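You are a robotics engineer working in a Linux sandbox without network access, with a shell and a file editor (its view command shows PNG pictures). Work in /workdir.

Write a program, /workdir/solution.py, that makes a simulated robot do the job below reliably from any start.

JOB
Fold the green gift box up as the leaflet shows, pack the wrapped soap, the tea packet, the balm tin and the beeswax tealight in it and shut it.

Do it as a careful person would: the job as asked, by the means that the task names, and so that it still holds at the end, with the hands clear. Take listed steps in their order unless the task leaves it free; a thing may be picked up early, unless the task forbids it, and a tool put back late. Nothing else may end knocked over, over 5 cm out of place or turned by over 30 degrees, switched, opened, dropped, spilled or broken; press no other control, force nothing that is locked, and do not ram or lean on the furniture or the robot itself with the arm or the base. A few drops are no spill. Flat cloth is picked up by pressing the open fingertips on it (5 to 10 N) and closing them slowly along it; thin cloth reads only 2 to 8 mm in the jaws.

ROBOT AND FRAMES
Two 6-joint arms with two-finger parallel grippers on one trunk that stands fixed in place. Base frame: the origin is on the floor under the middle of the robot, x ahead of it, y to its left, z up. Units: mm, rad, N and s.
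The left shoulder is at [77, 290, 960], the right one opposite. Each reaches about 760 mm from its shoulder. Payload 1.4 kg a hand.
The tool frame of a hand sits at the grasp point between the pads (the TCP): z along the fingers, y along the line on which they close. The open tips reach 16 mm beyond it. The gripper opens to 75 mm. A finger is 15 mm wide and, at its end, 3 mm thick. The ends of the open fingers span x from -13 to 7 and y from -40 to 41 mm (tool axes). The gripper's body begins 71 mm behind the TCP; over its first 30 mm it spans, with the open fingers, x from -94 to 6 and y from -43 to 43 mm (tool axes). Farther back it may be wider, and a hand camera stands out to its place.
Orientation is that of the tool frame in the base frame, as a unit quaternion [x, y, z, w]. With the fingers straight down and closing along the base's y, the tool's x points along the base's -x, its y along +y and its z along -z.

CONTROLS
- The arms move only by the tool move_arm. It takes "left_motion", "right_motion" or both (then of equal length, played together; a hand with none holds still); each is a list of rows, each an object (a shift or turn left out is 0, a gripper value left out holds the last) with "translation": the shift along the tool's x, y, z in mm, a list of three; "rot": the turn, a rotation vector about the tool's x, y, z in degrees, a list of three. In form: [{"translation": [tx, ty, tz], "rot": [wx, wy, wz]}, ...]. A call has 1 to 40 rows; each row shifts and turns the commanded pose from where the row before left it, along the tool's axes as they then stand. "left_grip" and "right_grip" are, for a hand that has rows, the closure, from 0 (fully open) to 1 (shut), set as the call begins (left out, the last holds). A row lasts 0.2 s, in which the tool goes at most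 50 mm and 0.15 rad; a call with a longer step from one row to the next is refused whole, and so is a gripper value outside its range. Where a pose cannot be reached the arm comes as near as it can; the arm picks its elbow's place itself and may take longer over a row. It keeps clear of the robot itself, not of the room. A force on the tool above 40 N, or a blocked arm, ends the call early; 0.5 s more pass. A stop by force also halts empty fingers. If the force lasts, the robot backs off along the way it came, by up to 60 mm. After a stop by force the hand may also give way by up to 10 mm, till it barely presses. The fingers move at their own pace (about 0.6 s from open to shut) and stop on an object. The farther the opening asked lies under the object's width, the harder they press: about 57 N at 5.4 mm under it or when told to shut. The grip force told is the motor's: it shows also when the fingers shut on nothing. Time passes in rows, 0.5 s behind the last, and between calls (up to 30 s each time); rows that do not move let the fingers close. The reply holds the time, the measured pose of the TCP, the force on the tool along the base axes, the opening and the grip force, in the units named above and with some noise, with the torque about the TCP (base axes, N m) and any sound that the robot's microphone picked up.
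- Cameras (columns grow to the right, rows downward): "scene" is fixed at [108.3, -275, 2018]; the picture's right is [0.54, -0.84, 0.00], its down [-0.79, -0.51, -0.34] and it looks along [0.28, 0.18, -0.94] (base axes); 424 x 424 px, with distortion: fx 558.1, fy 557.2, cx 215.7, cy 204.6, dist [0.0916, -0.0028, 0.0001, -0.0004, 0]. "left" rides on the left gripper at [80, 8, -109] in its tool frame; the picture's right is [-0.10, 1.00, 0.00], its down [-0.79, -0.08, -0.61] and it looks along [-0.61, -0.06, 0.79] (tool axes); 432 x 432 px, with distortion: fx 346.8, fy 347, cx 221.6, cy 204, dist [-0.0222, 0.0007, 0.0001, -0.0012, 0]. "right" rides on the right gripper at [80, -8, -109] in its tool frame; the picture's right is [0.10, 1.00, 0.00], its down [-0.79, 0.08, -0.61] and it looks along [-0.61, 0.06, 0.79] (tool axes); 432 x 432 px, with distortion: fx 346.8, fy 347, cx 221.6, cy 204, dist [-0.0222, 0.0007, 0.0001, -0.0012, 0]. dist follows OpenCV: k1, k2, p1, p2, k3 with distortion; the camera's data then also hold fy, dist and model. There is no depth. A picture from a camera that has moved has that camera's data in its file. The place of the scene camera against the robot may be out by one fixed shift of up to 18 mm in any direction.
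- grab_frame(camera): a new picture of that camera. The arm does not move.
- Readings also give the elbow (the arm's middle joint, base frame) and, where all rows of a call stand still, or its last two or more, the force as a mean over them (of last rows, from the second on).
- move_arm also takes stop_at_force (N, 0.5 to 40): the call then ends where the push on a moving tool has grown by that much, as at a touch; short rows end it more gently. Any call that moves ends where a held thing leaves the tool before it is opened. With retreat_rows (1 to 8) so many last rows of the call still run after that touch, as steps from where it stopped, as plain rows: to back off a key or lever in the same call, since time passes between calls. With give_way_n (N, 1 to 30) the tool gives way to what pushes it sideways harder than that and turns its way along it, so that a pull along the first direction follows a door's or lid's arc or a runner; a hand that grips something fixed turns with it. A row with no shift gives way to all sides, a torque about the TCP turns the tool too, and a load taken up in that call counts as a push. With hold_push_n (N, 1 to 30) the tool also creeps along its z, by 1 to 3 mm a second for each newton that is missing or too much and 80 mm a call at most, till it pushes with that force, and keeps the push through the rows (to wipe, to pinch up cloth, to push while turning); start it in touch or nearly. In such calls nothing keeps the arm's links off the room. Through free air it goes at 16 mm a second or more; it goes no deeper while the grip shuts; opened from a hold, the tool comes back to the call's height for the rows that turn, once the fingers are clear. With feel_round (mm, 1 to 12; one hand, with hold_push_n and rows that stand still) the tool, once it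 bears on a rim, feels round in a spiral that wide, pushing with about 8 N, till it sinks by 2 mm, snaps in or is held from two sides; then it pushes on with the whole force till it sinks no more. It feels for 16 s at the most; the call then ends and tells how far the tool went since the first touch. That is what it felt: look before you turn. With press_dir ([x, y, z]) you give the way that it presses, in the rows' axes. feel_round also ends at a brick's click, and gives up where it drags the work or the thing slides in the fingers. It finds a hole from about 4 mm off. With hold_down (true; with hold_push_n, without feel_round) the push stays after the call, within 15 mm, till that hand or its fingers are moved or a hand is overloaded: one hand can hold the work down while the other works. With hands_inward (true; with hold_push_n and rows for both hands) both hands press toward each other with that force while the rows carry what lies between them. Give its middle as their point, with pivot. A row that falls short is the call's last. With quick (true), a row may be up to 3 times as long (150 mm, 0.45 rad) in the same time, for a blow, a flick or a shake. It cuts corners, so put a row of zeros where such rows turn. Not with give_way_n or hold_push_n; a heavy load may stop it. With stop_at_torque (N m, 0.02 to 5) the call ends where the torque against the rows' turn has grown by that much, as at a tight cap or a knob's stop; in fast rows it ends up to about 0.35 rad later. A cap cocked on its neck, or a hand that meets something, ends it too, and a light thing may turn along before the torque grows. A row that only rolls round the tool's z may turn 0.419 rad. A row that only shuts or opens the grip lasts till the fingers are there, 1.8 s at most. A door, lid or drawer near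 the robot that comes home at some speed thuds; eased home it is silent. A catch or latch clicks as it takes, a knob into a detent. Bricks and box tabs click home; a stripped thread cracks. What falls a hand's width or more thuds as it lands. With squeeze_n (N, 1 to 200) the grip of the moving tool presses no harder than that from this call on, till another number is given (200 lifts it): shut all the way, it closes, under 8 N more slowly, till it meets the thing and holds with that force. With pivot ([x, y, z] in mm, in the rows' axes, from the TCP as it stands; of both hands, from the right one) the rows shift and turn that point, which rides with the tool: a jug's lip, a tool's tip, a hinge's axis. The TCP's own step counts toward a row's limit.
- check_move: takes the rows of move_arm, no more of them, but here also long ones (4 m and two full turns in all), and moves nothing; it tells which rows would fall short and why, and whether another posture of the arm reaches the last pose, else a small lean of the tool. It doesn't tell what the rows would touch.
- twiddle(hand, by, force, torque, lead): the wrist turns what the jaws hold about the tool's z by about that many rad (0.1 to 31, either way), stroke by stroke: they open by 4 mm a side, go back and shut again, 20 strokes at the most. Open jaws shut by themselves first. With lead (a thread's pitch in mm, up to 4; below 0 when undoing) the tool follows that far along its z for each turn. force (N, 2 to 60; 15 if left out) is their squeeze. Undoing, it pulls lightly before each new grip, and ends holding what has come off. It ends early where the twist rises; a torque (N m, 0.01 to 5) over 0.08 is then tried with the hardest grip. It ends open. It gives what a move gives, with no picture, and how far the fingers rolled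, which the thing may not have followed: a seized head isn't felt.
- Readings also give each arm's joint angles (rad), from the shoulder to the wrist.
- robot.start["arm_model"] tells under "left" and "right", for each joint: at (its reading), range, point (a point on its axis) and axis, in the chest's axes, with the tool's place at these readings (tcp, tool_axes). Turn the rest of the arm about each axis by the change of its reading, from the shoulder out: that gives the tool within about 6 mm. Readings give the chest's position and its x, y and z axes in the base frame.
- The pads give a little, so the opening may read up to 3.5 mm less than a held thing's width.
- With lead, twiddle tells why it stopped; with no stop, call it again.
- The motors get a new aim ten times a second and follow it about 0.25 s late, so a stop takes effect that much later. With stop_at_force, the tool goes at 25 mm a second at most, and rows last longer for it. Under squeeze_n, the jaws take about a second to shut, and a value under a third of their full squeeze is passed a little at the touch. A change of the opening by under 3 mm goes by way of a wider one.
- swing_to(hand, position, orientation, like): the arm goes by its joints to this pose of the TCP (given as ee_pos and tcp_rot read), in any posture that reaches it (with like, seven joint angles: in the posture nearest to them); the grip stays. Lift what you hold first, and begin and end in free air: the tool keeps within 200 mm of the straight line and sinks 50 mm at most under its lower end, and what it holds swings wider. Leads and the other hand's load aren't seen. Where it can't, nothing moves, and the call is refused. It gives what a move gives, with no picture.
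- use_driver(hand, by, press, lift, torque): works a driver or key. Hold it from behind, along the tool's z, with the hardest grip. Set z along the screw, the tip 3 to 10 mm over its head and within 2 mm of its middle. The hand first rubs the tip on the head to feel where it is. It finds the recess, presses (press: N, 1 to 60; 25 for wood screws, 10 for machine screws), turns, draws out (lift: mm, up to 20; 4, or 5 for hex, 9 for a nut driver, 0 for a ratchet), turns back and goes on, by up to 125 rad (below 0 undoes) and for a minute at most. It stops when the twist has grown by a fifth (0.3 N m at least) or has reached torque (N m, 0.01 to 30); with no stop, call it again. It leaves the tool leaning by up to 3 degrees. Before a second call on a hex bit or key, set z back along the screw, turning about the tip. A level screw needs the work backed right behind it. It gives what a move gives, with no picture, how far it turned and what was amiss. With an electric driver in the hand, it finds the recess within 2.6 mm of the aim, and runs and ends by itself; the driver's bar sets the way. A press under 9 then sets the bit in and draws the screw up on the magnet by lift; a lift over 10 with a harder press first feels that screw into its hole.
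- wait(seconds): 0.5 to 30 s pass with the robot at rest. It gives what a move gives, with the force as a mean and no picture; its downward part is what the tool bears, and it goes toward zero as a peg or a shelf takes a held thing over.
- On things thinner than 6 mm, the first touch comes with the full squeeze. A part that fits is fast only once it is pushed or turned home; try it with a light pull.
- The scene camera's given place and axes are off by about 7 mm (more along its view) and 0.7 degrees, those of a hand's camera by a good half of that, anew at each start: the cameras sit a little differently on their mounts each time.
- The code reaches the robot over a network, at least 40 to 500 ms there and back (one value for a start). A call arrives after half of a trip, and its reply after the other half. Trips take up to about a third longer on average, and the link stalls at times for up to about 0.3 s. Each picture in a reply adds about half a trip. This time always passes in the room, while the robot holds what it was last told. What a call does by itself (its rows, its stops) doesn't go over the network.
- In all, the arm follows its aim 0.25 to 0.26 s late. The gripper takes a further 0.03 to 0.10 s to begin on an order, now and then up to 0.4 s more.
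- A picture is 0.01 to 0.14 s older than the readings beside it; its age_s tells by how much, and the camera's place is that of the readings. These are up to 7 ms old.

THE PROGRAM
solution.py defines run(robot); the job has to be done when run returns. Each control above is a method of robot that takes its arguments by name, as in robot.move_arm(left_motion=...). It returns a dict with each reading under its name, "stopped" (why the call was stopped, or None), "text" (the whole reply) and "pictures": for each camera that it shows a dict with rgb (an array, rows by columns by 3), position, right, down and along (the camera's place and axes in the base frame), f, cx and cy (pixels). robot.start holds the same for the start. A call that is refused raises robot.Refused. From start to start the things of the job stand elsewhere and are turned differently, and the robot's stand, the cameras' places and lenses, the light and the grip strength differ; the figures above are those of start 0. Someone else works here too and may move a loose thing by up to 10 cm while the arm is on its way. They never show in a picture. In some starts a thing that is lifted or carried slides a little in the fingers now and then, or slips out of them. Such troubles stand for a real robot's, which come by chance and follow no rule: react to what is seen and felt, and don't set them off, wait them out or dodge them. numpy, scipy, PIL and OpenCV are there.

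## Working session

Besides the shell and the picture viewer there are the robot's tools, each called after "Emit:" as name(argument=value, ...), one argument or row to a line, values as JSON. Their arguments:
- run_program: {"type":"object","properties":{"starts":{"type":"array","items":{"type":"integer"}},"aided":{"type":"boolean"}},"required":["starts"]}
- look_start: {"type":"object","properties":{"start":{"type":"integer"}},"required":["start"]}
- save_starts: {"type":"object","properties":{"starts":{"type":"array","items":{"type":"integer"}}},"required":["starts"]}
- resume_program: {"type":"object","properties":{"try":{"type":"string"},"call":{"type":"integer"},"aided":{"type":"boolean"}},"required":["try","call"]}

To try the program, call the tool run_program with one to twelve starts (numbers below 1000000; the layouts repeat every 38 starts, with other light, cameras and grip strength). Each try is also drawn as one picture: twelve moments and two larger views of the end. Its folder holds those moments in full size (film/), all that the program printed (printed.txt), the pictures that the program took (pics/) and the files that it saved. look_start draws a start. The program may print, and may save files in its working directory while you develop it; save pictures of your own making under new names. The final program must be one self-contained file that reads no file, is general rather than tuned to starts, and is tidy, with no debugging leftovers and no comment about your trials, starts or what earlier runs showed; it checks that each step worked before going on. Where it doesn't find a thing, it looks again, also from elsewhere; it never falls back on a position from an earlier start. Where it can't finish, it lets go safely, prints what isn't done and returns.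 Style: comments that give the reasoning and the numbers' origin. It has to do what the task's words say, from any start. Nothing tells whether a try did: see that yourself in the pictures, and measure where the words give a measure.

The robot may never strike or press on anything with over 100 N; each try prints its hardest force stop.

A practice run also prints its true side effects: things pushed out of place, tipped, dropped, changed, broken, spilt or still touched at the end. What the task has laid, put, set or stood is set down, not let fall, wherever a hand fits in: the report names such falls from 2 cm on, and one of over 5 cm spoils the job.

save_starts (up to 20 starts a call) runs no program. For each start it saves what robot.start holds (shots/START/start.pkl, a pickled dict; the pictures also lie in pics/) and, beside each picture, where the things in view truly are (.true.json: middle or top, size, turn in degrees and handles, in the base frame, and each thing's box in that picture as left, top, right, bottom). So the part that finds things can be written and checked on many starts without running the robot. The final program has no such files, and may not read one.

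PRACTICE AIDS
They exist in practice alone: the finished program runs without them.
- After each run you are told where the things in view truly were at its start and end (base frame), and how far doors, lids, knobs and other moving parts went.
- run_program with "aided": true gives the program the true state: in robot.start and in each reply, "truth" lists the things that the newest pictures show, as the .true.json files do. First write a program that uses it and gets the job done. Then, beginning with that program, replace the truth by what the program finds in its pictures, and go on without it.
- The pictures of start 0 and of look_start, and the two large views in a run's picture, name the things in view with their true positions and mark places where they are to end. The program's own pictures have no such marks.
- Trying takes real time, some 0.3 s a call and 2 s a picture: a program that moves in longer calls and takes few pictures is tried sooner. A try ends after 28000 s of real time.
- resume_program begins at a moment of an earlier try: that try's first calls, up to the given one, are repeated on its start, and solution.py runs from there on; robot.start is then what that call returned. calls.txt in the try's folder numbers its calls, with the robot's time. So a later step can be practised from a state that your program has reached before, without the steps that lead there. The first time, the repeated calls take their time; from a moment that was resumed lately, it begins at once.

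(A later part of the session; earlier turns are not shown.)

```bash
cd /workdir; ls; ls dev; wc -l dev/*.py; ls runs | tail -5
```

```text
__pycache__
dev
mk.sh
mont.py
pics
res.py
runs
shots
solution.py
start0
txt.py
bot0.py
bot1.py
br.py
cal0.py
cam.py
col.py
e1.py
e10.py
e11.py
e12.py
e13.py
e14.py
e15.py
e16.py
e17.py
e2.py
e3.py
e4.py
e5.py
e6.py
e7.py
e8.py
e9.py
f1.py
f2.py
fakex.py
fit0.py
kin.py
model.py
off.py
res.py
rig.py
skills.py
   36 dev/bot0.py
  125 dev/bot1.py
   39 dev/br.py
    1 dev/cal0.py
   19 dev/cam.py
   34 dev/col.py
   14 dev/e1.py
   37 dev/e10.py
   32 dev/e11.py
   53 dev/e12.py
   17 dev/e13.py
   36 dev/e14.py
   35 dev/e15.py
   19 dev/e16.py
   16 dev/e17.py
   29 dev/e2.py
   13 dev/e3.py
   19 dev/e4.py
   27 dev/e5.py
   35 dev/e6.py
   30 dev/e7.py
   34 dev/e8.py
   33 dev/e9.py
   20 dev/f1.py
   21 dev/f2.py
    1 dev/fakex.py
   49 dev/fit0.py
   55 dev/kin.py
   46 dev/model.py
   36 dev/off.py
    1 dev/res.py
  187 dev/rig.py
  191 dev/skills.py
 1340 total
029_start19
030_start19
031_start19
032_start19
033_start19
```

```bash
cd /workdir; cat dev/kin.py dev/cam.py dev/cal0.py dev/model.py
```

```text
import numpy as np
from scipy.spatial.transform import Rotation as Rot

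def unit(v):
    v=np.asarray(v,float); return v/np.linalg.norm(v)
def rotv(v):
    v=np.asarray(v,float); a=np.linalg.norm(v)
    if a<1e-12: return np.eye(3)
    x,y,z=v/a
    K=np.array([[0,-z,y],[z,0,-x],[-y,x,0]])
    return np.eye(3)+np.sin(a)*K+(1-np.cos(a))*K@K
def Rx(a): return rotv([a,0,0])
def Ry(a): return rotv([0,a,0])
def Rz(a): return rotv([0,0,a])
def logR(R): return Rot.from_matrix(R).as_rotvec()
def ortho(M):
    u,_,v=np.linalg.svd(M); return u@v
def tool_R(z,x):
    z=unit(z);x=np.array(x,float);x=unit(x-z*(x@z))
    return np.column_stack([x,np.cross(z,x),z])
D=np.pi/180
JI=[0,1,3,4,5,6]
SIDE={'left':1.0,'right':-1.0}
QMIN=np.array([-2.583,-1.536,0.24,-1.536,0.035,-2.059]);QMAX=np.array([3.019,2.059,3.054,1.536,3.107,2.059])
L1,L2,A2=264.0,np.hypot(245,60),np.arctan2(245,60)-np.pi/2
def fk(hand,q,full=False):
    s=SIDE[hand]
    b=np.array([60,300*s,960.]);R0=Rz(-s*q[0]);y=R0[:,1]
    d=lambda a:R0@np.array([np.sin(a),0,np.cos(a)])
    p1=b+20*R0[:,0];p2=p1+L1*d(q[1]);p3=p2+L2*d(q[1]+q[2]+A2)
    a=q[1]+q[2]+q[3];w=p3+74*d(a)
    R=R0@Ry(a);ax5=-s*R[:,0]
    R=R@Rx(-s*(q[4]-np.pi/2));ax6=-s*R[:,2]
    R=R@Rz(-s*q[5])
    p=w+R@[44,0,166.3]
    if full: return p,R,np.array([b,p1,p2,p3,w,w]),np.array([[0,0,-s],y,y,y,ax5,ax6])
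    return p,R
def jac(hand,q):
    p,R,P,A=fk(hand,q,True)
    return np.vstack([np.cross(A,p-P).T,A.T])
def ik(hand,p,R):
    """returns q, margin (rad; negative when out of reach)"""
    s=SIDE[hand]
    w=np.asarray(p)-R@[44,0,166.3]-[60,300*s,960.]
    yaw=np.arctan2(w[1],w[0]);M=Rz(-yaw)@R
    z=M[:,2];e=np.arcsin(np.clip(-z[1],-1,1));a=np.arctan2(z[0],z[2])%(2*np.pi)
    N=Rx(-e)@Ry(-a)@M;roll=np.arctan2(N[1,0],N[0,0])
    r=np.hypot(w[0],w[1])-20-74*np.sin(a);h=w[2]-74*np.cos(a)
    L=np.hypot(r,h);c=(L*L-L1*L1-L2*L2)/(2*L1*L2)
    el=np.arccos(np.clip(c,-1,1))
    q1=np.arctan2(r,h)-np.arctan2(L2*np.sin(el),L1+L2*np.cos(el))
    q=np.array([-s*yaw,q1,el-A2,a-q1-el+A2,np.pi/2-s*e,-s*roll])
    m=min((q-QMIN).min(),(QMAX-q).min())
    m=min(m,(512-L)/100)
    return q,m
import cv2
class Cam:
    def __init__(s,pic):
        s.rgb=pic.get('rgb'); s.p=np.array(pic['position'],float)
        s.R=ortho(np.column_stack([pic['right'],pic['down'],pic['along']]))
        s.f=np.array([pic['f'],pic.get('fy',pic['f'])]); s.c=np.array([pic['cx'],pic['cy']])
        s.dist=np.array(pic.get('dist',[0]*5),float)
    def px_cam(s,X):
        z=np.maximum(X[...,2],1e-3); x=X[...,0]/z; y=X[...,1]/z
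        k1,k2,p1,p2,k3=s.dist; r2=np.minimum(x*x+y*y,2.0); g=1+r2*(k1+r2*(k2+r2*k3))
        return np.stack([x*g+2*p1*x*y+p2*(r2+2*x*x),y*g+p1*(r2+2*y*y)+2*p2*x*y],-1)*s.f+s.c
    def px(s,P): return s.px_cam((np.asarray(P,float)-s.p)@s.R)
    def ray(s,uv):
        uv=np.asarray(uv,float)
        K=np.array([[s.f[0],0,s.c[0]],[0,s.f[1],s.c[1]],[0,0,1]])
        n=cv2.undistortPoints(uv.reshape(-1,1,2),K,s.dist).reshape(uv.shape)
        return np.concatenate([n,np.ones(uv.shape[:-1]+(1,))],-1)@s.R.T
    def on_plane(s,uv,z):
        d=s.ray(uv); return s.p+d*((z-s.p[2])/d[...,2:3])
CAL={(19, 'left'): {'off': [-7e-05, -0.01052, -0.00181, -0.07331, 0.01475, -0.00494], 'cam': [1.58176, 3.05451, -3.72848, -0.00324, -0.00713, -0.00148], 'box': [0.0229, 0.00098, -0.00076], 'base': [-20.59874, -0.89427, 4.5405, 0.00529, -0.00079, 0.00111]}, (19, 'right'): {'off': [-0.00181, 0.00679, -0.00821, -0.0783, -0.01767, 0.08864], 'cam': [0.49939, 5.80856, 2.29014, 0.00055, 0.00351, 0.00119], 'box': [0.024, 0.00715, 0.00018], 'base': [-21.58883, -6.43559, -0.41197, -0.01052, -0.01745, -0.00053]}, (4, 'left'): {'off': [-0.00325, -0.01043, -0.006, -0.04221, -0.01513, 0.00015], 'cam': [4.44278, 3.40471, -2.89888, -0.00041, -0.00604, -1e-05], 'box': [0.01308, -0.00241, -0.00045], 'base': [-11.75782, 2.15713, -1.23168, 0.01074, -0.00658, 0.00149]}, (4, 'right'): {'off': [0.00028, -0.01082, 0.00162, 0.01249, 0.00355, 0.0147], 'cam': [-0.67427, 3.9854, 0.4761, -0.00334, -0.0019, -0.00222], 'box': [-0.004, 0.00049, -5e-05], 'base': [3.58595, -0.44473, -1.31291, -0.00268, -0.00013, -0.0001]}, (30, 'left'): {'off': [0.00236, -0.00843, -0.00127, 0.05103, 0.03088, 0.00997], 'cam': [-0.12401, 1.04635, -2.03788, -0.00252, -0.00279, 0.00054], 'box': [-0.01041, 0.0018, 0.00047], 'base': [9.36961, -1.61903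, -4.7608, 0.00192, -0.00762, -0.00243]}, (30, 'right'): {'off': [-0.00131, 0.0067, -0.01498, -0.00325, 0.00899, -0.03199], 'cam': [-2.79766, 4.27023, 5.16592, -0.00148, -0.00358, -0.00254], 'box': [0.00673, -0.00221, 0.00021], 'base': [-6.0522, 1.99137, -3.19963, -0.00358, -0.01391, -0.00051]}}
EZ=np.array([0,0,1.]);TABLE=730.
def _mirror(poly): return [(-x,y) for x,y in poly[::-1]]
def _sym(half): return half+_mirror(half)
# name: parent, a point of the crease, way out from it, outline (flat blank)
PANELS={'base':(None,None,None,_sym([(86.4,-69),(86.4,69)])),
 'front':('base',(0,-69),(0,-1),_sym([(88,-118),(88,-69)])),
 'top':('front',(0,-118),(0,-1),_sym([(84.7,-124.8),(84.7,-118)])),
 'inner':('top',(0,-124.8),(0,-1),_sym([(82.5,-173.3),(84.7,-124.8)])),
 'back':('base',(0,69),(0,1),_sym([(87,69),(87,118)])),
 'lid':('back',(0,118),(0,1),_sym([(84,118),(84,246)])),
 'flap':('lid',(0,246),(0,1),_sym([(77.5,246),(67,287.5)]))}
for _s,_n in((1,'+'),(-1,'-')):
    _f=(lambda p:p) if _s>0 else _mirror
    PANELS['side'+_n]=('base',(86.4*_s,0),(_s,0),_f([(86.4,-65.7),(136,-65.7),(136,65.7),(86.4,65.7)]))
    PANELS['fear'+_n]=('side'+_n,(86.4*_s,-65.7),(0,-1),_f([(91,-125.2),(124.5,-125.2),(134.5,-104.5),(134.5,-65.7),(91,-65.7)]))
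    PANELS['bear'+_n]=('side'+_n,(86.4*_s,65.7),(0,1),_f([(91,65.7),(134.5,65.7),(134.5,102.5),(125,122),(91,122)]))
    PANELS['wing'+_n]=('lid',(82*_s,195),(_s,0),_f([(82,125),(92,128),(107,140),(118,157),(124,169.5),(124,224),(82,238.5)]))
def _cloud(poly,step=14):
    poly=np.array(poly,np.float32);P=[]
    for a,b in zip(poly,np.roll(poly,-1,0)):
        n=int(np.ceil(np.linalg.norm(b-a)/step));P+=[a+(b-a)*k/n for k in range(n)]
    lo,hi=poly.min(0),poly.max(0)
    P+=[(x,y) for x in np.arange(lo[0]+step,hi[0],step*1.3) for y in np.arange(lo[1]+step,hi[1],step*1.3) if cv2.pointPolygonTest(poly,(float(x),float(y)),False)>0]
    return np.c_[np.array(P),np.full(len(P),1.5)]
CLOUD={n:_cloud(v[3]) for n,v in PANELS.items()}
TRUE={'left side':'side-','right side':'side+','left front ear':'fear-','right front ear':'fear+','left back ear':'bear-','right back ear':'bear+','front wall':'front','wall top':'top','inner wall':'inner','back wall':'back','lid':'lid','lid flap':'flap','left lid wing':'wing-','right lid wing':'wing+'}
class Box:
    def __init__(s,xy,yaw,ang=None):
        s.place(xy,yaw);s.ang={n:0. for n in PANELS};s.ang.update(ang or {})
    def place(s,xy,yaw): s.p=np.array([xy[0],xy[1],TABLE]);s.yaw=yaw;s.R=Rz(yaw*D)
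    def bent(s,ang): return Box(s.p,s.yaw,{**s.ang,**ang})
    def at(s,*v): return s.p+s.R@np.array(v,float)
    def frame(s,n):
        par,c,u,_=PANELS[n]
        if par is None: return s.R,s.p
        R,t=s.frame(par);c=np.array([*c,1.5]);Q=rotv(np.cross([*u,0],EZ)*s.ang[n]*D)
        return R@Q,t+R@(c-Q@c)
    def crease(s,n):
        """point on the crease, way out and way up of the panel lying unfolded"""
        par,c,u,_=PANELS[n];R,t=s.frame(par)
        return t+R@[*c,1.5],R@[*u,0],R[:,2]
    def cloud(s,skip=()):
        out=[]
        for n in PANELS:
            if n not in skip: R,t=s.frame(n);out.append(CLOUD[n]@R.T+t)
        return np.vstack(out)
```

```bash
cd /workdir; cat dev/rig.py
```

```text
import pickle
from scipy.spatial.distance import cdist
np.set_printoptions(precision=1,suppress=True,linewidth=200)
HANDS=('left','right');OTHER={'left':'right','right':'left'}
SAG=np.array([0,.04,0,.3,.2,0])*D;BL=np.array([.24,.08,.05,.05,.08,.09])*D;FR=np.array([8,22,18,15,16,16])*1e-3
KP=np.array([80,80,80,10,10,10.]);TIP=np.array([0,0,16.])
CAMP={'right':np.array([80,-8,-109.]),'left':np.array([80,8,-109.])}
class Trouble(Exception): pass
def grav(h,q):
    p,R,P,A=fk(h,q,True)
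    ms=[(1.47,(P[1]+P[2])/2,1),(0.98,(P[2]+P[3])/2,2),(0.47,(P[3]+P[4])/2,3),(0.4,P[4]+R[:,2]*20,4),(0.75,P[4]+R@[5,0,80],5)]
    return np.array([sum(m*9.81e-3*((c[0]-P[j][0])*A[j][1]-(c[1]-P[j][1])*A[j][0]) for m,c,k in ms if k>=j) for j in range(6)])
def _hand_balls(op,s):
    L=[]
    def seg(a,b,n,r0,r1=None):
        for t in np.linspace(0,1,n): L.append(np.r_[np.array(a)*(1-t)+np.array(b)*t,r0+((r1 or r0)-r0)*t])
    for k in(1,-1):
        seg((0,k*(op/2+2),11),(-3,k*(op/2+5),-45),6,5,11)
        seg((-12,k*(op/2+3),2),(-80,k*(op/2+10),-58),7,5,14)
        seg((-12,k*44,-72),(-76,k*44,-72),4,18)
    seg((-12,0,-72),(-76,0,-72),4,20)
    seg((-44,0,-100),(-44,0,-166),4,32)
    seg((80,8*s,-109),(80,8*s,-109),1,20)
    seg((60,6*s,-107),(0,0,-105),4,10)
    return np.array(L)
_HB={}
def balls(h,q,op=0):
    key=(h,int(op/5+.5)*5)
    if key not in _HB: _HB[key]=_hand_balls(key[1],SIDE[h])
    p,R,P,A=fk(h,q[:6],True);H=_HB[key].copy();H[:,:3]=H[:,:3]@R.T+p
    t=np.linspace(0,1,7)[:,None]
    return np.vstack([H,np.c_[P[4]+(P[3]-P[4])*t[::3],[34]*3],np.c_[P[3]+(P[2]-P[3])*t,[36]*7]])
FAR=np.r_[_hand_balls(0,1)[:,2]<-15,[True]*10]
def gap(a,b): return (cdist(a[:,:3],b[:,:3])-a[:,3:]-b[:,3]).min()
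def cloud_gap(a,c): return (cdist(a[:,:3],c).min(1)-a[:,3]).min()
def body_gap(a):
    e=np.maximum(np.c_[a[:,0]-160,np.abs(a[:,1])-420,a[:,2]-860],0)
    return (np.linalg.norm(e,axis=1)-a[:,3]).min()
def down(pitch=0,yaw=0,roll=0): return Rz(yaw*D)@Ry(np.pi-pitch*D)@Rz(roll*D)
def tipat(t,R,off=TIP,F=None):
    off=np.asarray(off,float)
    return (np.asarray(t,float)-R@off,R)+(() if F is None else (np.asarray(F,float),off))
def strain(J,push): return max(np.abs(push[3])/0.108,np.abs(push).max()/0.15,np.linalg.norm(J[:3]@push)/102,np.linalg.norm(J[3:]@push)/0.29)
class Arm:
    def __init__(s,h,r,cal=None):
        s.h=h;s.held=None;s.off=np.zeros(6);s.base=np.zeros(6);s.cam=np.zeros(6)
        if cal: s.off,s.base,s.cam=[np.array(cal[k]) for k in('off','base','cam')]
        s.o=np.array([60,300*SIDE[h],960.]);s.read(r);s.qc=s.q.copy();s.qd=s.q.copy();s.dir=np.zeros(6);s.bias=np.zeros(6)
    def read(s,r):
        s.pr=np.array(r[s.h+'_ee_pos']);s.Rr=Rot.from_quat(r[s.h+'_tcp_rot']).as_matrix()
        s.q=np.array(r[s.h+'_joint angles'])[JI];s.op=r[s.h+'_opening'];s.F=np.array(r[s.h+'_force']);s.M=np.array(r[s.h+'_torque'])
    def true(s,q,lag=0):
        p,R=fk(s.h,q+s.off+SAG*grav(s.h,q)+BL*lag);B=rotv(s.base[3:])
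        return s.o+B@(p-s.o)+s.base[:3],B@R
    def rough(s,p,R,*_):
        B=rotv(s.base[3:]);q,m=ik(s.h,s.o+(np.asarray(p,float)-s.o-s.base[:3])@B,B.T@R)
        return q,min(m,(q-s.off-QMIN).min(),(QMAX-q+s.off).min())
    def motor(s,p,R):
        q,m=s.rough(p,R);q=q-s.off
        return q-SAG*grav(s.h,q),m
    def world(s,q,op=None):
        a=balls(s.h,q,s.op if op is None else op);a[:,:3]=s.o+(a[:,:3]-s.o)@rotv(s.base[3:]).T+s.base[:3];return a
    def now(s): return s.world(s.q+s.off)
    def pose(s): return s.true(s.q,np.clip((s.q-s.qc)/(0.6*FR),-1,1))
    def aim(s): return s.true(s.qd)
    def target(s,p,R,F=None,off=TIP):
        q,m=s.motor(p,R)
        for k in range(20):
            if m>=0.04: break
            t=p+R@off;R=rotv(unit(np.cross(t-s.o,EZ))*D)@R;p=t-R@off;q,m=s.motor(p,R)
        else: raise Trouble('%s arm cannot reach %s (%.2f)'%(s.h,p,m))
        push=np.zeros(6)
        if F is not None:
            J=jac(s.h,q);push=(J[:3].T@F+J[3:].T@np.cross(R@off,F))/1000/KP
            push/=max(1,strain(J,push))
        return np.r_[q,push]
    def most(s,p,R,F,off=TIP):
        J=jac(s.h,s.rough(p,R)[0]);return 1/strain(J,(J[:3].T@F+J[3:].T@np.cross(R@off,F))/1000/KP)
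    def rows(s,qs):
        out=[]
        for qd in qs:
            push=qd[6:] if len(qd)>6 else np.zeros(6);qd=qd[:6]
            s.dir=np.clip(s.dir+(qd-s.qd)/0.002,-1,1);s.qd=qd
            qc=np.clip(qd+(FR+BL)*s.dir+s.bias+push,QMIN+0.03,QMAX-0.03)
            p0,R0=fk(s.h,s.qc);p,R=fk(s.h,qc);w=logR(R0.T@R)
            f=max(1,np.linalg.norm(p-p0)/49,np.linalg.norm(w)/0.147)
            if f>1: qc=s.qc+(qc-s.qc)/f*0.98;p,R=fk(s.h,qc);w=logR(R0.T@R)
            out.append({'translation':(R0.T@(p-p0)).tolist(),'rot':(w/D).tolist()});s.qc=qc
        return out
class Rig:
    def __init__(s,robot,start=None):
        s.robot=robot;s.r=s.last=robot.start;s.log=[];s.n=0;s.box=None
        s.arm={h:Arm(h,s.r,CAL.get((start,h))) for h in HANDS}
        s.home={h:s.arm[h].rough([290,330*SIDE[h],960],down(5,0))[0] for h in HANDS}
        if RESUME:
            for h,v in RESUME['arms'].items(): s.arm[h].qc,s.arm[h].qd,s.arm[h].dir,s.arm[h].bias=map(np.array,v)
            s.box=Box(*RESUME['box']);s.n=RESUME['n']
    def take(s,r,tag=''):
        s.n+=1;s.last=r
        if 'left_ee_pos' in r:
            s.r=r
            for a in s.arm.values(): a.read(r)
        s.log.append(dict(n=s.n,tag=tag,r={k:v for k,v in r.items() if k!='pictures'},pics=r.get('pictures'),qc={h:a.qc for h,a in s.arm.items()},pose={h:a.pose() for h,a in s.arm.items()},
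            arms={h:[v.tolist() for v in(a.qc,a.qd,a.dir,a.bias)] for h,a in s.arm.items()},box=s.box and (s.box.p.tolist(),s.box.yaw,dict(s.box.ang))))
        return r
    def playq(s,paths,grip=None,**kw):
        n=max(len(v) for v in paths.values());paths={h:v+[v[-1]]*(n-len(v)) for h,v in paths.items()}
        for i in range(0,n,40):
            a={h+'_motion':s.arm[h].rows(v[i:i+40]) for h,v in paths.items()}
            if i==0: a.update({h+'_grip':g for h,g in(grip or {}).items()})
            r=s.take(s.robot.move_arm(**a,**kw),'move')
            if 'out of reach' in r['text']: raise Trouble([x for x in r['text'].split('\n') if 'out of reach' in x][0])
            if r['stopped']:
                print(s.n,'STOPPED',r['stopped'])
                for h in paths:
                    a=s.arm[h];a.qc=ik(h,a.pr,a.Rr)[0];a.qd=a.qc.copy();a.dir[:]=0;a.bias[:]=0
                return False
        return True
    def play(s,h,poses,g=None,**kw): return s.playq({h:[s.arm[h].target(*w) for w in poses]},None if g is None else {h:g},**kw)
    def line(s,h,p,R=None,step=25,start=None):
        p0,R0=start or s.arm[h].aim();R=R0 if R is None else R;p=np.array(p,float);w=logR(R0.T@R)
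        n=int(max(1,np.ceil(np.linalg.norm(p-p0)/step),np.ceil(np.linalg.norm(w)/0.1)))
        return [(p0+(p-p0)*k/n,R0@rotv(w*k/n)) for k in range(1,n+1)]
    def go(s,h,p,R=None,step=25,g=None,**kw): return s.play(h,s.line(h,p,R,step),g,**kw)
    def jrows(s,h,q0,q1):
        F=[fk(h,q0+(q1-q0)*k) for k in np.linspace(0,1,9)]
        n=int(np.ceil(max(max(np.linalg.norm(a[0]-b[0])/40,np.linalg.norm(logR(a[1].T@b[1]))/0.125) for a,b in zip(F,F[1:]))*8+1e-6))
        return [q0+(q1-q0)*k/(n+.4) for k in range(1,n+1)]+[q0+(q1-q0)*(n+.3)/(n+.4),q1]
    def room(s,h,qs,op,cloud=None,other=None,tips=False):
        """least clearance (mm, beyond what is needed) along joint readings qs"""
        m=99
        for q,cloud in zip(qs,cloud if isinstance(cloud,list) else [cloud]*len(qs)):
            a=s.arm[h].world(q,op);m=min(m,body_gap(a)-12)
            if other is not None: m=min(m,gap(a,other)-30)
            if not tips: a=a[FAR]
            m=min(m,(a[:,2]-a[:,3]).min()-TABLE-3)
            if cloud is not None: m=min(m,cloud_gap(a,cloud)-2)
        return m
    def rate(s,h,poses,op,cloud=None,other=None,floor=-99):
        qs=[];m=99
        for w in poses:
            q,x=s.arm[h].rough(*w);qs.append(q);m=min(m,(x-0.08)*120)
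            if m<min(0,floor) or m<-5: return m-50
        return min(m,s.room(h,qs,op,cloud,other))
    def travel(s,h,p=None,R=None,g=None):
        A=s.arm[h];q0=A.qd+A.off;q1=s.home[h] if p is None else A.target(p,R)[:6]+A.off
        cloud=s.box and s.box.cloud();other=s.arm[OTHER[h]].now();op=max(A.op,0 if g is None else 75*(1-g))
        def up(q,dz):
            p,R=fk(h,q);v=A.o-p;v[2]=0
            for back in(0,30,60,100):
                u,m=ik(h,p+EZ*dz+unit(v)*back,R)
                if m>0.08: return u
            return q
        best=None
        for via in([],[up(q0,70),up(q1,70)],[up(q0,140),up(q1,140)],[up(q0,90),s.home[h],up(q1,90)],[s.home[h]]):
            Q=[q0]+via+[q1];qs=[a+(b-a)*k for a,b in zip(Q,Q[1:]) for k in np.linspace(0,1,2+int(np.abs(b-a).max()/0.1))]
            ends=min(s.room(h,[q0,q1],op,cloud,other,True),15);m=s.room(h,qs,op,cloud,other,True)
            if best is None or m>best[0]+2: best=(m,Q)
            if m>=ends-2: break
        m,Q=best;A.bias[:]=0
        O=s.arm[OTHER[h]]
        if m<0 and p is not None and not O.held and np.abs(O.qd+O.off-s.home[O.h]).max()>0.05:
            s.travel(O.h);return s.travel(h,p,R,g)
        if m<0: print('travel',h,'tight %.0f'%m)
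        Q=[A.qd]+[q-A.off for q in Q[1:]]
        return s.playq({h:[q for a,b in zip(Q,Q[1:]) for q in s.jrows(h,a,b)]},None if g is None else {h:g})
    def settle(s,h,w,tol=1.5,its=3,gain=0.8):
        a=s.arm[h];t=a.target(*w);q=t[:6]
        for it in range(its):
            pp,RR=a.pose();e=q-a.motor(pp,RR)[0]
            if np.linalg.norm(pp+RR@TIP-w[0]-w[1]@TIP)<tol and np.linalg.norm(logR(RR.T@w[1]))<0.015: break
            big=np.abs(e)>0.003;new=np.where(big,np.sign(e),a.dir)
            lead=a.qc-a.q-t[6:];load=np.where(np.abs(lead)>FR,lead-FR*np.sign(lead),0)
            qc=np.where(big,a.q+t[6:]+load+e*gain+FR*new,a.qc)
            a.dir=new;a.qd=q;a.bias=qc-q-t[6:]-(FR+BL)*new
            if not s.playq({h:[t]*2}): break
    def grab(s,c): return s.take(s.robot.grab_frame(camera=c),'grab '+c)
    def save(s): pickle.dump(s.log,open('log.pkl','wb'))
    def T(s): return {TRUE.get(n,n):t for t in s.last['truth'] for n in[t['name'].replace('green gift box ','')]}
    def angs(s,*names):
        T=s.T();return ' '.join('%s %s'%(n,T[n]['now']) for n in (names or PANELS) if n in T and (names or abs(T[n]['now'])>1.5))
    def know(s,*cams):
        for c in cams or ('scene',):
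            s.grab(c);T=s.T();b=T.get('green gift box')
            if b: s.box.place(b['centre'],b['yaw'])
            s.box.ang.update({n:T[n]['now'] for n in PANELS if n in T})
        print(s.n,'box',s.box.p[:2],s.box.yaw,b and b['tilt'],' '.join('%s %.0f'%(n,a) for n,a in s.box.ang.items() if abs(a)>1.5))
```

```bash
cd /workdir; cat dev/skills.py; cat dev/f1.py
```

```text
LEN={'side':49.6,'wing':42,'flap':41.5,'top':55.3,'fron':50.5}
def bend(B,name): return B.ang[name]+(B.ang['inner'] if name=='top' else 0)
def straddle(u,sg,lean,tilt):
    """tool pointing down and closing along u; lean turns it about u, tilt lifts the finger on the +u side"""
    return rotv(np.cross(u,EZ)*tilt*D)@rotv(u*lean*D)@np.column_stack([np.cross(sg*u,-EZ),sg*u,-EZ])
def corner(R): return -5*np.clip(R[2,0]/0.1,-1,1)
def spots(name): return {'side':(0,-35,35),'wing':(0,),'flap':(0,-35,35),'top':(0,),'fron':(0,)}[name[:4]]
class Bridge:
    def __init__(s,b,name,hands=HANDS):
        s.b,s.name=b,name;s.L=LEN[name[:4]];c,s.u,_=b.box.crease(name);s.k=np.cross(s.u,EZ)
        s.op=75 if s.L>45 else 68;s.d=s.op+1.5-s.L*np.cos(bend(b.box,name)*D)-4.5;best=[];cloud=b.box.cloud()
        for s.h in hands:
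            for e in spots(name):
                s.H=c+s.k*e;s.H[2]=TABLE
                for s.sg in(1,-1):
                    for s.lean in(0,15,-15,25,-25,35,-35):
                        m=b.rate(s.h,[s.W(0),s.W(35,o=55),s.W(0,50)],s.op,cloud)
                        best.append((min(m,20)-abs(s.lean)*0.2-abs(e)*.05,m,s.h,s.H,s.sg,s.lean))
        _,m,s.h,s.H,s.sg,s.lean=max(best,key=lambda v:v[0]);s.A=b.arm[s.h];print('bridge',name,s.h,'margin %.0f'%m,s.sg,s.lean)
    def W(s,tilt,z=0,F=None,o=None):
        R=straddle(s.u,s.sg,s.lean,tilt)
        return tipat(s.H-s.u*s.d+EZ*(3+z),R,[corner(straddle(s.u,s.sg,s.lean,0)),-s.sg*((o or s.op)/2+1.5),16],None if F is None else -EZ*F)
    def r(s,tag):
        b,A=s.b,s.A;p,R=A.pose();f=[p+R@[s.W(0,0,1)[3][0],k*s.sg*A.op/2,16]-s.H for k in(-1,1)]
        s.M=(A.M+np.cross(p-s.H-f[0],A.F)/1000)@s.k
        print('  %d %s in %.0f/%.0f out %.0f/%.0f tilt %.1f op %.1f M %.2f'%(b.n,tag,f[0]@s.u,f[0][2],f[1]@s.u,f[1][2],np.arcsin(s.sg*R[2,1])/D,A.op,s.M),b.angs(*(('front','top','inner') if s.name in('top','front') else (s.name,))))
    def tilt(s,t,sq=None,g=None,o=None,N=None,rate=3):
        o0,N0=s.o,s.N;s.o=o or s.A.op;s.N=N or N0;n=int(max(3,abs(t-s.t)/rate))
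        s.b.play(s.h,[s.W(s.t+(t-s.t)*k,0,N0+(s.N-N0)*k,o0+(s.o-o0)*k) for k in np.arange(1,n+1)/n],g,**({'squeeze_n':sq} if sq else {}));s.t=t
    def run(s,N=24):
        b,h,W,A=s.b,s.h,s.W,s.A;s.N=N;s.t=t0=-np.arcsin(3/s.op)/D-0.3;s.o=s.op;g=1-s.op/75
        if b.room(h,[A.rough(*W(t,z))[0] for t,z in((0,0),(35,0),(0,60))],s.op,None,b.arm[OTHER[h]].now())<15: b.travel(OTHER[h])
        b.travel(h,*W(t0,50),g=g);b.grab(h);b.go(h,*W(t0,8),step=12);b.settle(h,W(t0,6))
        b.play(h,[W(t0,z) for z in(4,2,0,-2,-3)]+[W(t0,0,N*f) for f in(.25,.5,.75,1,1)]);s.r('down')
        for k in range(4):
            if s.M<0.6: break
            s.tilt(s.t+0.5);s.r('rock')
        t0=s.t;ok=False
        for i,(top,sq,n) in enumerate(((16,13,24),(18,13,24))):
            s.tilt(t0,sq,1,o=A.op-6,N=n);s.tilt(t0);s.r('squeezed');s.tilt(top);s.r('tilted');ok=A.op>s.L-12
            s.o=A.op;s.tilt(top,200,g,o=s.op)
            if not ok or i==1: break
            s.tilt(t0,rate=4,N=20);p,R=A.pose();e=p+R@W(t0,0,1)[3]-(s.H-s.u*s.d);e[2]=0;s.H=s.H+e*.7
        b.play(h,[W(s.t,0,s.N*f) for f in(.6,.3,0)]+[W(s.t,z) for z in(10,30,50,70)]);A.bias[:]=0
        return ok
def plan_hold(b,h,points,cloud):
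    out=[]
    for need,t in points:
        w=t-b.arm[h].o;rad=np.arctan2(w[1],w[0])/D
        for pit in(10,18,25,32,40,48):
            for da in(0,-30,30,-60,60):
                for roll in(0,45,-45,90,-90):
                    R=down(pit,rad+da,roll);P=[tipat(t,R),tipat(t+EZ*50,R)];m=b.rate(h,P,0,cloud)
                    if m>-5: out.append((m,pit*.05+abs(da)*.02+40*max(0,1-min(20,b.arm[h].most(*P[0],-EZ))/need),b.arm[h].world(b.arm[h].rough(*P[0])[0],0),t,R))
    return out
def plan_pair(b,work,points,cloud):
    """work: (cost, hand, poses, opening, clouds, what)"""
    rated=[(b.rate(h,P,op,C),cost,h,P,op,what) for cost,h,P,op,C,what in work];rated=[r for r in rated if r[0]>-5]
    rated.sort(key=lambda r:r[1]-min(r[0],15));holds={};best=None
    for m,cost,h,P,op,what in rated[:24]:
        if best and min(m,15)-cost<best[0]: break
        o=OTHER[h]
        if o not in holds: holds[o]=plan_hold(b,o,points,cloud)
        sweep=np.vstack([b.arm[h].world(b.arm[h].rough(*w)[0],op) for w in P])
        for mh,ch,a,t,R in holds[o]:
            if best and min(m,mh,15)-cost-ch<best[0]: continue
            g=gap(a,sweep)-30;v=min(m,mh,g,15)-cost-ch
            if best is None or v>best[0]: best=(v,(m,mh,g),h,what,t,R)
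    if best is None: raise Trouble('no way to reach')
    print('pair',best[2],np.array(best[1]),best[3],(best[4]-b.box.p)@b.box.R,'pitch %.0f'%(np.arccos(-best[5][2,2])/D))
    return best[2:]
def press(b,h,t,R,N=20):
    A=b.arm[h];off=[corner(R),0,16];W=lambda z,F=None:tipat(t+EZ*z,R,off,F)
    if b.room(h,[A.rough(*W(z))[0] for z in(0,50)],0,None,b.arm[OTHER[h]].now())<10: b.travel(OTHER[h])
    b.travel(h,*W(50),g=1);N=min(N,A.most(*W(0),-EZ));b.play(h,[W(z) for z in(38,26,16,10,6,3,0,-2)])
    while not b.play(h,[W(0,-EZ*N*f) for f in(.2,.4,.6,.8,1)]): N*=.8
    A.held=W,N;print('  hold %.0f'%N,A.F)
def unpress(b,h):
    W,N=b.arm[h].held;b.arm[h].held=None;b.play(h,[W(0,-EZ*N*f) for f in(.6,.3,0)]+[W(z) for z in(10,30,50,70)])
def hold_points(B,name):
    if name[:4] in('wing','flap'): P=[(18,x,y) for x in(-40,0,40) for y in(140,180,220)]+[(22,0,95)]
    elif name[:4]=='side': P=[(18,x,y) for x in(-45,0,45) for y in(-50,0,50)]+[(23,0,95),(23,0,-95)]
    elif name=='top': P=[(15,0,0),(15,0,25),(18,0,95),(20,0,140)]
    elif name=='front': P=[(max(15,750/(69-y)),x,y) for x in(-35,0,35) for y in(-10,5,20)]
    elif name=='roll': P=[(14,0,30),(18,0,95),(19,0,110)]
    else: P=[(10,0,y) for y in(10,95,-95,170,220)]
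    return [(n,B.at(x,y,3)) for n,x,y in P]
YIELD={'side':170,'wing':150,'flap':200,'top':220,'fron':230}
def overfold(b,name,end=146):
    B=b.box;L=LEN[name[:4]];c,u,_=B.crease(name);k=np.cross(u,EZ);t0=bend(B,name);r=L-11;V=YIELD[name[:4]]/L;H=V/.7+1
    kin=('front','top','inner') if name in('top','front') else (name,)
    def tip(th,dep):
        if th<=90: return np.array([L*np.cos(th*D)+1,L*np.sin(th*D)-dep])
        return r*np.array([np.cos((th-2.5)*D),np.sin((th-2.5)*D)])
    def W(v,o,F=None):
        e,sg,lean,tilt=o;R=straddle(u,sg,lean,tilt)
        return tipat(c+k*e+u*v[0]+EZ*v[1],R,[corner(straddle(u,sg,lean,0)),-sg*2,16],F)
    dep=min(11,L*np.sin(t0*D)-1);pre=tip(t0,dep)+[14,1];ths=[t0,max(t0,60),min(100,end),end];C=[B.cloud()]*2+[B.bent({name:t}).cloud(kin) for t in ths]
    work=[(abs(lean)*.1+abs(e)*.04+abs(tilt+5)*.2,h,[W(pre+[0,50],o),W(pre,o)]+[W(tip(t,dep),o) for t in ths],0,C,o) for h in HANDS for e in spots(name) for sg in(1,-1) for lean in(0,15,-15,30,-30) for tilt in(-20,-10,-3,6) for o in[(e,sg,lean,tilt)]]
    h,o,t,R=plan_pair(b,work,hold_points(B,name),np.vstack([B.bent({name:t}).cloud() for t in ths]));A=b.arm[h]
    def where():
        p,R=A.pose();v=p+R@W(pre,o,EZ)[3]-c;return np.array([v@u,v[2]])
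    def say(tag): print('  %d'%b.n,tag,'tip',where(),b.angs(*kin),b.T().get('green gift box',{}).get('centre'))
    rad=lambda th:u*np.cos(th*D)+EZ*np.sin(th*D);tan=lambda th:rad(th+90)
    press(b,OTHER[h],t,R);b.travel(h,*W(pre+[0,50],o),g=1);b.grab(h);b.go(h,*W(pre+[0,4],o),step=12);b.settle(h,W(pre+[0,3],o),2.5)
    if t0<7:
        top=55 if name=='top' else 40
        for attempt in range(3):
            b.play(h,[W([L+10,z],o) for z in(1,-1,-3)]+[W([L+x,-1.5],o,-EZ*4-u*f) for x,f in((10,0),(7,1),(4,2),(1,2),(1,4),(1,H),(1,H))]);x=where()[0];say('edge')
            up=lambda th:W(tip(th,1.5)+[x-L-1,0],o,-rad(th)*H+tan(th)*V*min(1,th/12))
            b.play(h,[up(th) for th in np.arange(0,top+1,4.)]+[up(top)]);v=where()-[x-L-1,0];say('lift');ok=abs(np.linalg.norm(v)-L)<6
            b.play(h,[W(tip(top,1.5)+[x-L-1,0],o,tan(top)*V*f-rad(top)*H*f*f) for f in(.6,.3,0)]+[W(tip(top,1.5)+[dx,0],o) for dx in(10,22)]+b.line(h,*W([L+12,3],o),10,W(tip(top,1.5)+[22,0],o)))
            b.settle(h,W([L+12,2],o),2);say('back')
            if ok: break
        t0=13;dep=L*np.sin(t0*D)-1
    push=lambda th:W(tip(th,dep),o,tan(th)*V*min(1,(th-t0)/20)-rad(th)*4.5*np.clip((85-th)/45,0,1))
    th=t0;b.play(h,b.line(h,*W(tip(t0,dep),o),step=5)+[W(tip(t0,dep),o,-u*f) for f in(1.5,3,4.5,4.5)]);say('touch')
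    for goal in(40,65,100,130,end):
        if goal<=th or goal>end: continue
        b.play(h,[push(x) for x in np.linspace(th,goal,2+int((goal-th)/7))[1:]]);th=goal
        if th>70: b.settle(h,push(th),1.5 if th==end else 4,5 if th==end else 1)
        say('aim %s'%tip(th,dep))
    A.bias[:]=0;b.play(h,[W(tip(x,dep),o,tan(x)*V*max(0,1-(end-x)/50)) for x in np.arange(end-5,end-70,-10)]+[W(tip(end-70,dep)+[8,z],o) for z in(20,45)]);unpress(b,OTHER[h])
def ear_pose(B,name,al,o,z=0):
    """pinch on an ear that stands at al; o: camera side, lean in the ear's plane, lean of the side wall"""
    sg,lean,inw,first=o;side='side'+name[-1];sx=1 if name[-1]=='+' else -1;sy=-1 if name[0]=='f' else 1
    lim=np.degrees(np.arcsin(min(1,2.5/max(59*np.sin(max(al,0)*D),1))))
    R,t=B.bent({side:90+min(inw,lim),name:al}).frame(name)
    up=np.array([sx,0,0.]);out=np.array([0,sy,0.]);zt=-(up*np.cos(lean*D)+out*np.sin(lean*D))
    T=Rz(sx*sy*max(first-al,0)*D)@R@tool_R(zt,out*sg);p=t+R@(np.array([sx*116,sy*(65.7+(45 if sg>0 else 36)),1.5]))
    return tipat(p-T[:,2]*z,T)
def ear(b,name,end=150):
    B=b.box;side='side'+name[-1];a0=B.ang[name];als=[a0,20,50,90,120,end]
    C=[B.bent({name:a}).cloud([name]) for a in[a0]+als+[85]]
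    work=[(abs(ln)*.1+abs(inw+2)*.2+max(first-a0,0)*.1,h,[ear_pose(B,name,a0,o,50)]+[ear_pose(B,name,a,o) for a in als]+[ear_pose(B,name,85,o,50)],20,C,o) for h in HANDS for sg in(1,-1) for ln in(0,12,24,36,-12,-24) for inw in(-2,) for first in(-30,10,25) for o in[(sg,ln,inw,first)]]
    h,o,t,R=plan_pair(b,work,hold_points(B,name),np.vstack(C));A=b.arm[h];W=lambda a,z=0:ear_pose(B,name,a,o,z)
    press(b,OTHER[h],t,R);b.travel(h,*W(a0,50),g=.4);b.grab(h);b.settle(h,W(a0,35),3);b.go(h,*W(a0),step=10);b.settle(h,W(a0),2)
    b.play(h,[W(a0)]*4,1,squeeze_n=40);print('  %d pinched'%b.n,A.op,b.angs(name,side));al=a0
    for goal in(45,90,end):
        b.play(h,[W(a) for a in np.linspace(al,goal,2+int((goal-al)/6))[1:]]);al=goal;b.settle(h,W(al),3,2 if al==end else 1)
        print('  %d'%b.n,goal,(A.pose()[0]-W(al)[0])@B.R,'op',A.op,'M',A.M[2],b.angs(name,side))
    b.grab(h);A.bias[:]=0;b.play(h,[W(a) for a in np.arange(end-6,87,-6)]);b.play(h,[W(88)]*3+[W(88,z) for z in(10,25,45,60)],.7,squeeze_n=200);unpress(b,OTHER[h])
def drag(b,xy,yaw,N=7):
    B=b.box;dy=(yaw-B.yaw+180)%360-180;d=np.r_[xy,TABLE]-B.p;at=lambda k:Box(B.p+d*k,B.yaw+dy*k);plan={};cloud=B.cloud()
    ends={'left':1,'right':-1} if np.cos(B.yaw*D)>0 else {'left':-1,'right':1}
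    for h in HANDS:
        best=None
        for y in((200,170,150) if ends[h]>0 else (-30,-95,0)):
            for pit in(5,20,35,45):
                for roll in(0,45,-45,90,-90):
                    def W(k,z=0,F=None,y=y,pit=pit,roll=roll,h=h):
                        t=at(k).at(0,y,3+z);w=t-b.arm[h].o;R=down(pit,np.arctan2(w[1],w[0])/D,roll);return tipat(t,R,[corner(R),0,16],F)
                    v=min(b.rate(h,[W(0),W(.5),W(1),W(0,50),W(1,50)],0),15)-pit*.2-abs(roll)*.01
                    if best is None or v>best[0]: best=(v,W,y)
        plan[h]=best[1:]
    for h in HANDS: b.travel(h,*plan[h][0](0,45),g=1)
    both=lambda L:b.playq({h:[b.arm[h].target(*w) for w in L(*plan[h])] for h in HANDS})
    both(lambda W,y:[W(0,z) for z in(34,22,14,8,4,1,-2)]+[W(0,0,-EZ*N*f) for f in(.4,.8,1)])
    n=int(max(np.linalg.norm(at(1).at(0,y,0)-B.at(0,y,0)) for W,y in plan.values())/5)+2
    F=lambda k,y:unit(at(k+.01).at(0,y,0)-at(k).at(0,y,0))*N*0.5-EZ*N
    both(lambda W,y:[W(k,0,F(k,y)) for k in np.arange(n+1)/n])
    both(lambda W,y:[W(1,0,-EZ*N*f) for f in(1,.6,.2)]+[W(1,z) for z in(10,30,55)])
    B.place(xy,yaw)
def roll_in(b):
    B=b.box;c,u,_=B.crease('front');t0=B.ang['front'];L=50.5
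    def W(v,o,lean=33,op=75,F=None):
        sg,ln=o;R=straddle(u,sg,ln,-lean)
        return tipat(c+u*v[0]+EZ*v[1],R,[corner(straddle(u,sg,ln,0)),sg*op/2,16],F)
    z0=L*np.sin(t0*D)-8
    def tip(th):
        z=z0+(38-z0)*(th-t0)/(90-t0);return np.array([z/np.tan(th*D)+1.5/np.sin(th*D),z])
    pre=tip(t0)+[24,0];C=[B.cloud()]*2+[B.bent({'front':t}).cloud(['front','top','inner']) for t in(t0,60,90,90)]
    work=[(abs(ln)*.1,h,[W(pre+[0,70],o),W(pre,o),W(tip(t0),o),W(tip(60),o),W(tip(90),o),W([2,12],o,0)],50,C,o) for h in HANDS for sg in(1,-1) for ln in(0,15,-15,25,-25) for o in[(sg,ln)]]
    h,o,t,R=plan_pair(b,work,hold_points(B,'roll'),B.cloud());A=b.arm[h]
    def say(tag):
        p,R=A.pose();f=[p+R@[0,k*o[0]*A.op/2,16]-c for k in(1,-1)];print('  %d %s O %.0f/%.0f I %.0f/%.0f op %.1f'%(b.n,tag,f[0]@u,f[0][2],f[1]@u,f[1][2],A.op),b.angs('front','top','inner','fear+','fear-','back'),[x for x in b.last['text'].split('\n') if 'sound' in x or 'hear' in x or 'click' in x])
    press(b,OTHER[h],t,R);b.travel(h,*W(pre+[0,70],o),g=0);b.grab(h);b.go(h,*W(pre,o),step=12);b.settle(h,W(pre,o),2.5);say('pre')
    push=lambda th:W(tip(th),o,F=(-u-EZ*(th-t0)/100)*6.5*(th-t0)/(90-t0))
    b.play(h,b.line(h,*W(tip(t0),o),step=5));th=t0;say('touch')
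    for goal in(65,90):
        b.play(h,[push(x) for x in np.linspace(th,goal,2+int((goal-th)/7))[1:]]);th=goal
        if th>70: b.settle(h,push(th),2,3)
        say('up %d'%th)
    b.grab('scene');z0=tip(90)[1];op=36
    b.play(h,[W([1,z0],o,33,75+(op-75)*f,-u*6.5-EZ*2) for f in(.2,.55,.9,1,1)],1-op/75);say('narrowed')
    if A.op>op+4: raise Trouble('caught')
    b.play(h,[W([1,z0+(26-z0)*f],o,33*(1-f*.6),op,-u*6-EZ*(2+3*f)) for f in np.arange(1,7)/6]);say('down')
    b.play(h,[W([1,26-16*f],o,13.2*(1-f),op,-u*6*(1-f)-EZ*4) for f in np.arange(1,7)/6]);say('down');b.grab(h)
    A.bias[:]=0;b.play(h,[W([1.5,12],o,0,op+(9-op)*f) for f in(.15,.4,.65,.9,1,1,1)],1,squeeze_n=25);say('squeezed');b.grab(h)
    b.play(h,[W([1.5,12],o,0,9)]*4,1,squeeze_n=200);say('hard')
    b.play(h,[W([1.5+8*f,12],o,0,9+16*f) for f in(.5,1,1)],1-25/75);say('opened');b.play(h,[W([9.5,z],o,0,25) for z in(25,45,70,90)]);unpress(b,OTHER[h])
def job(b):
    if not RESUME:
        b.box=Box([396,-121],9.1);b.travel("left");b.travel("right");drag(b,[400,-175],10)
    b.know();G=b.box.ang
    def must(test,act):
        for k in range(2):
            if test(): return
            act();b.know()
        if not test(): raise Trouble('failed')
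    if G['inner']<60:
        for n in('side+','side-'): must(lambda:G[n]>68,lambda:overfold(b,n))
        for n in('fear+','fear-','bear+','bear-'): must(lambda:G[n]>68,lambda:ear(b,n))
        must(lambda:bend(b.box,'top')>70,lambda:overfold(b,'top',155))
        must(lambda:G['front']>35,lambda:overfold(b,'front',90))
        roll_in(b);b.know()
def run(robot):
    b=Rig(robot,19)
    try: job(b)
    except Trouble as e: print('TROUBLE',e)
    finally: b.save()
```

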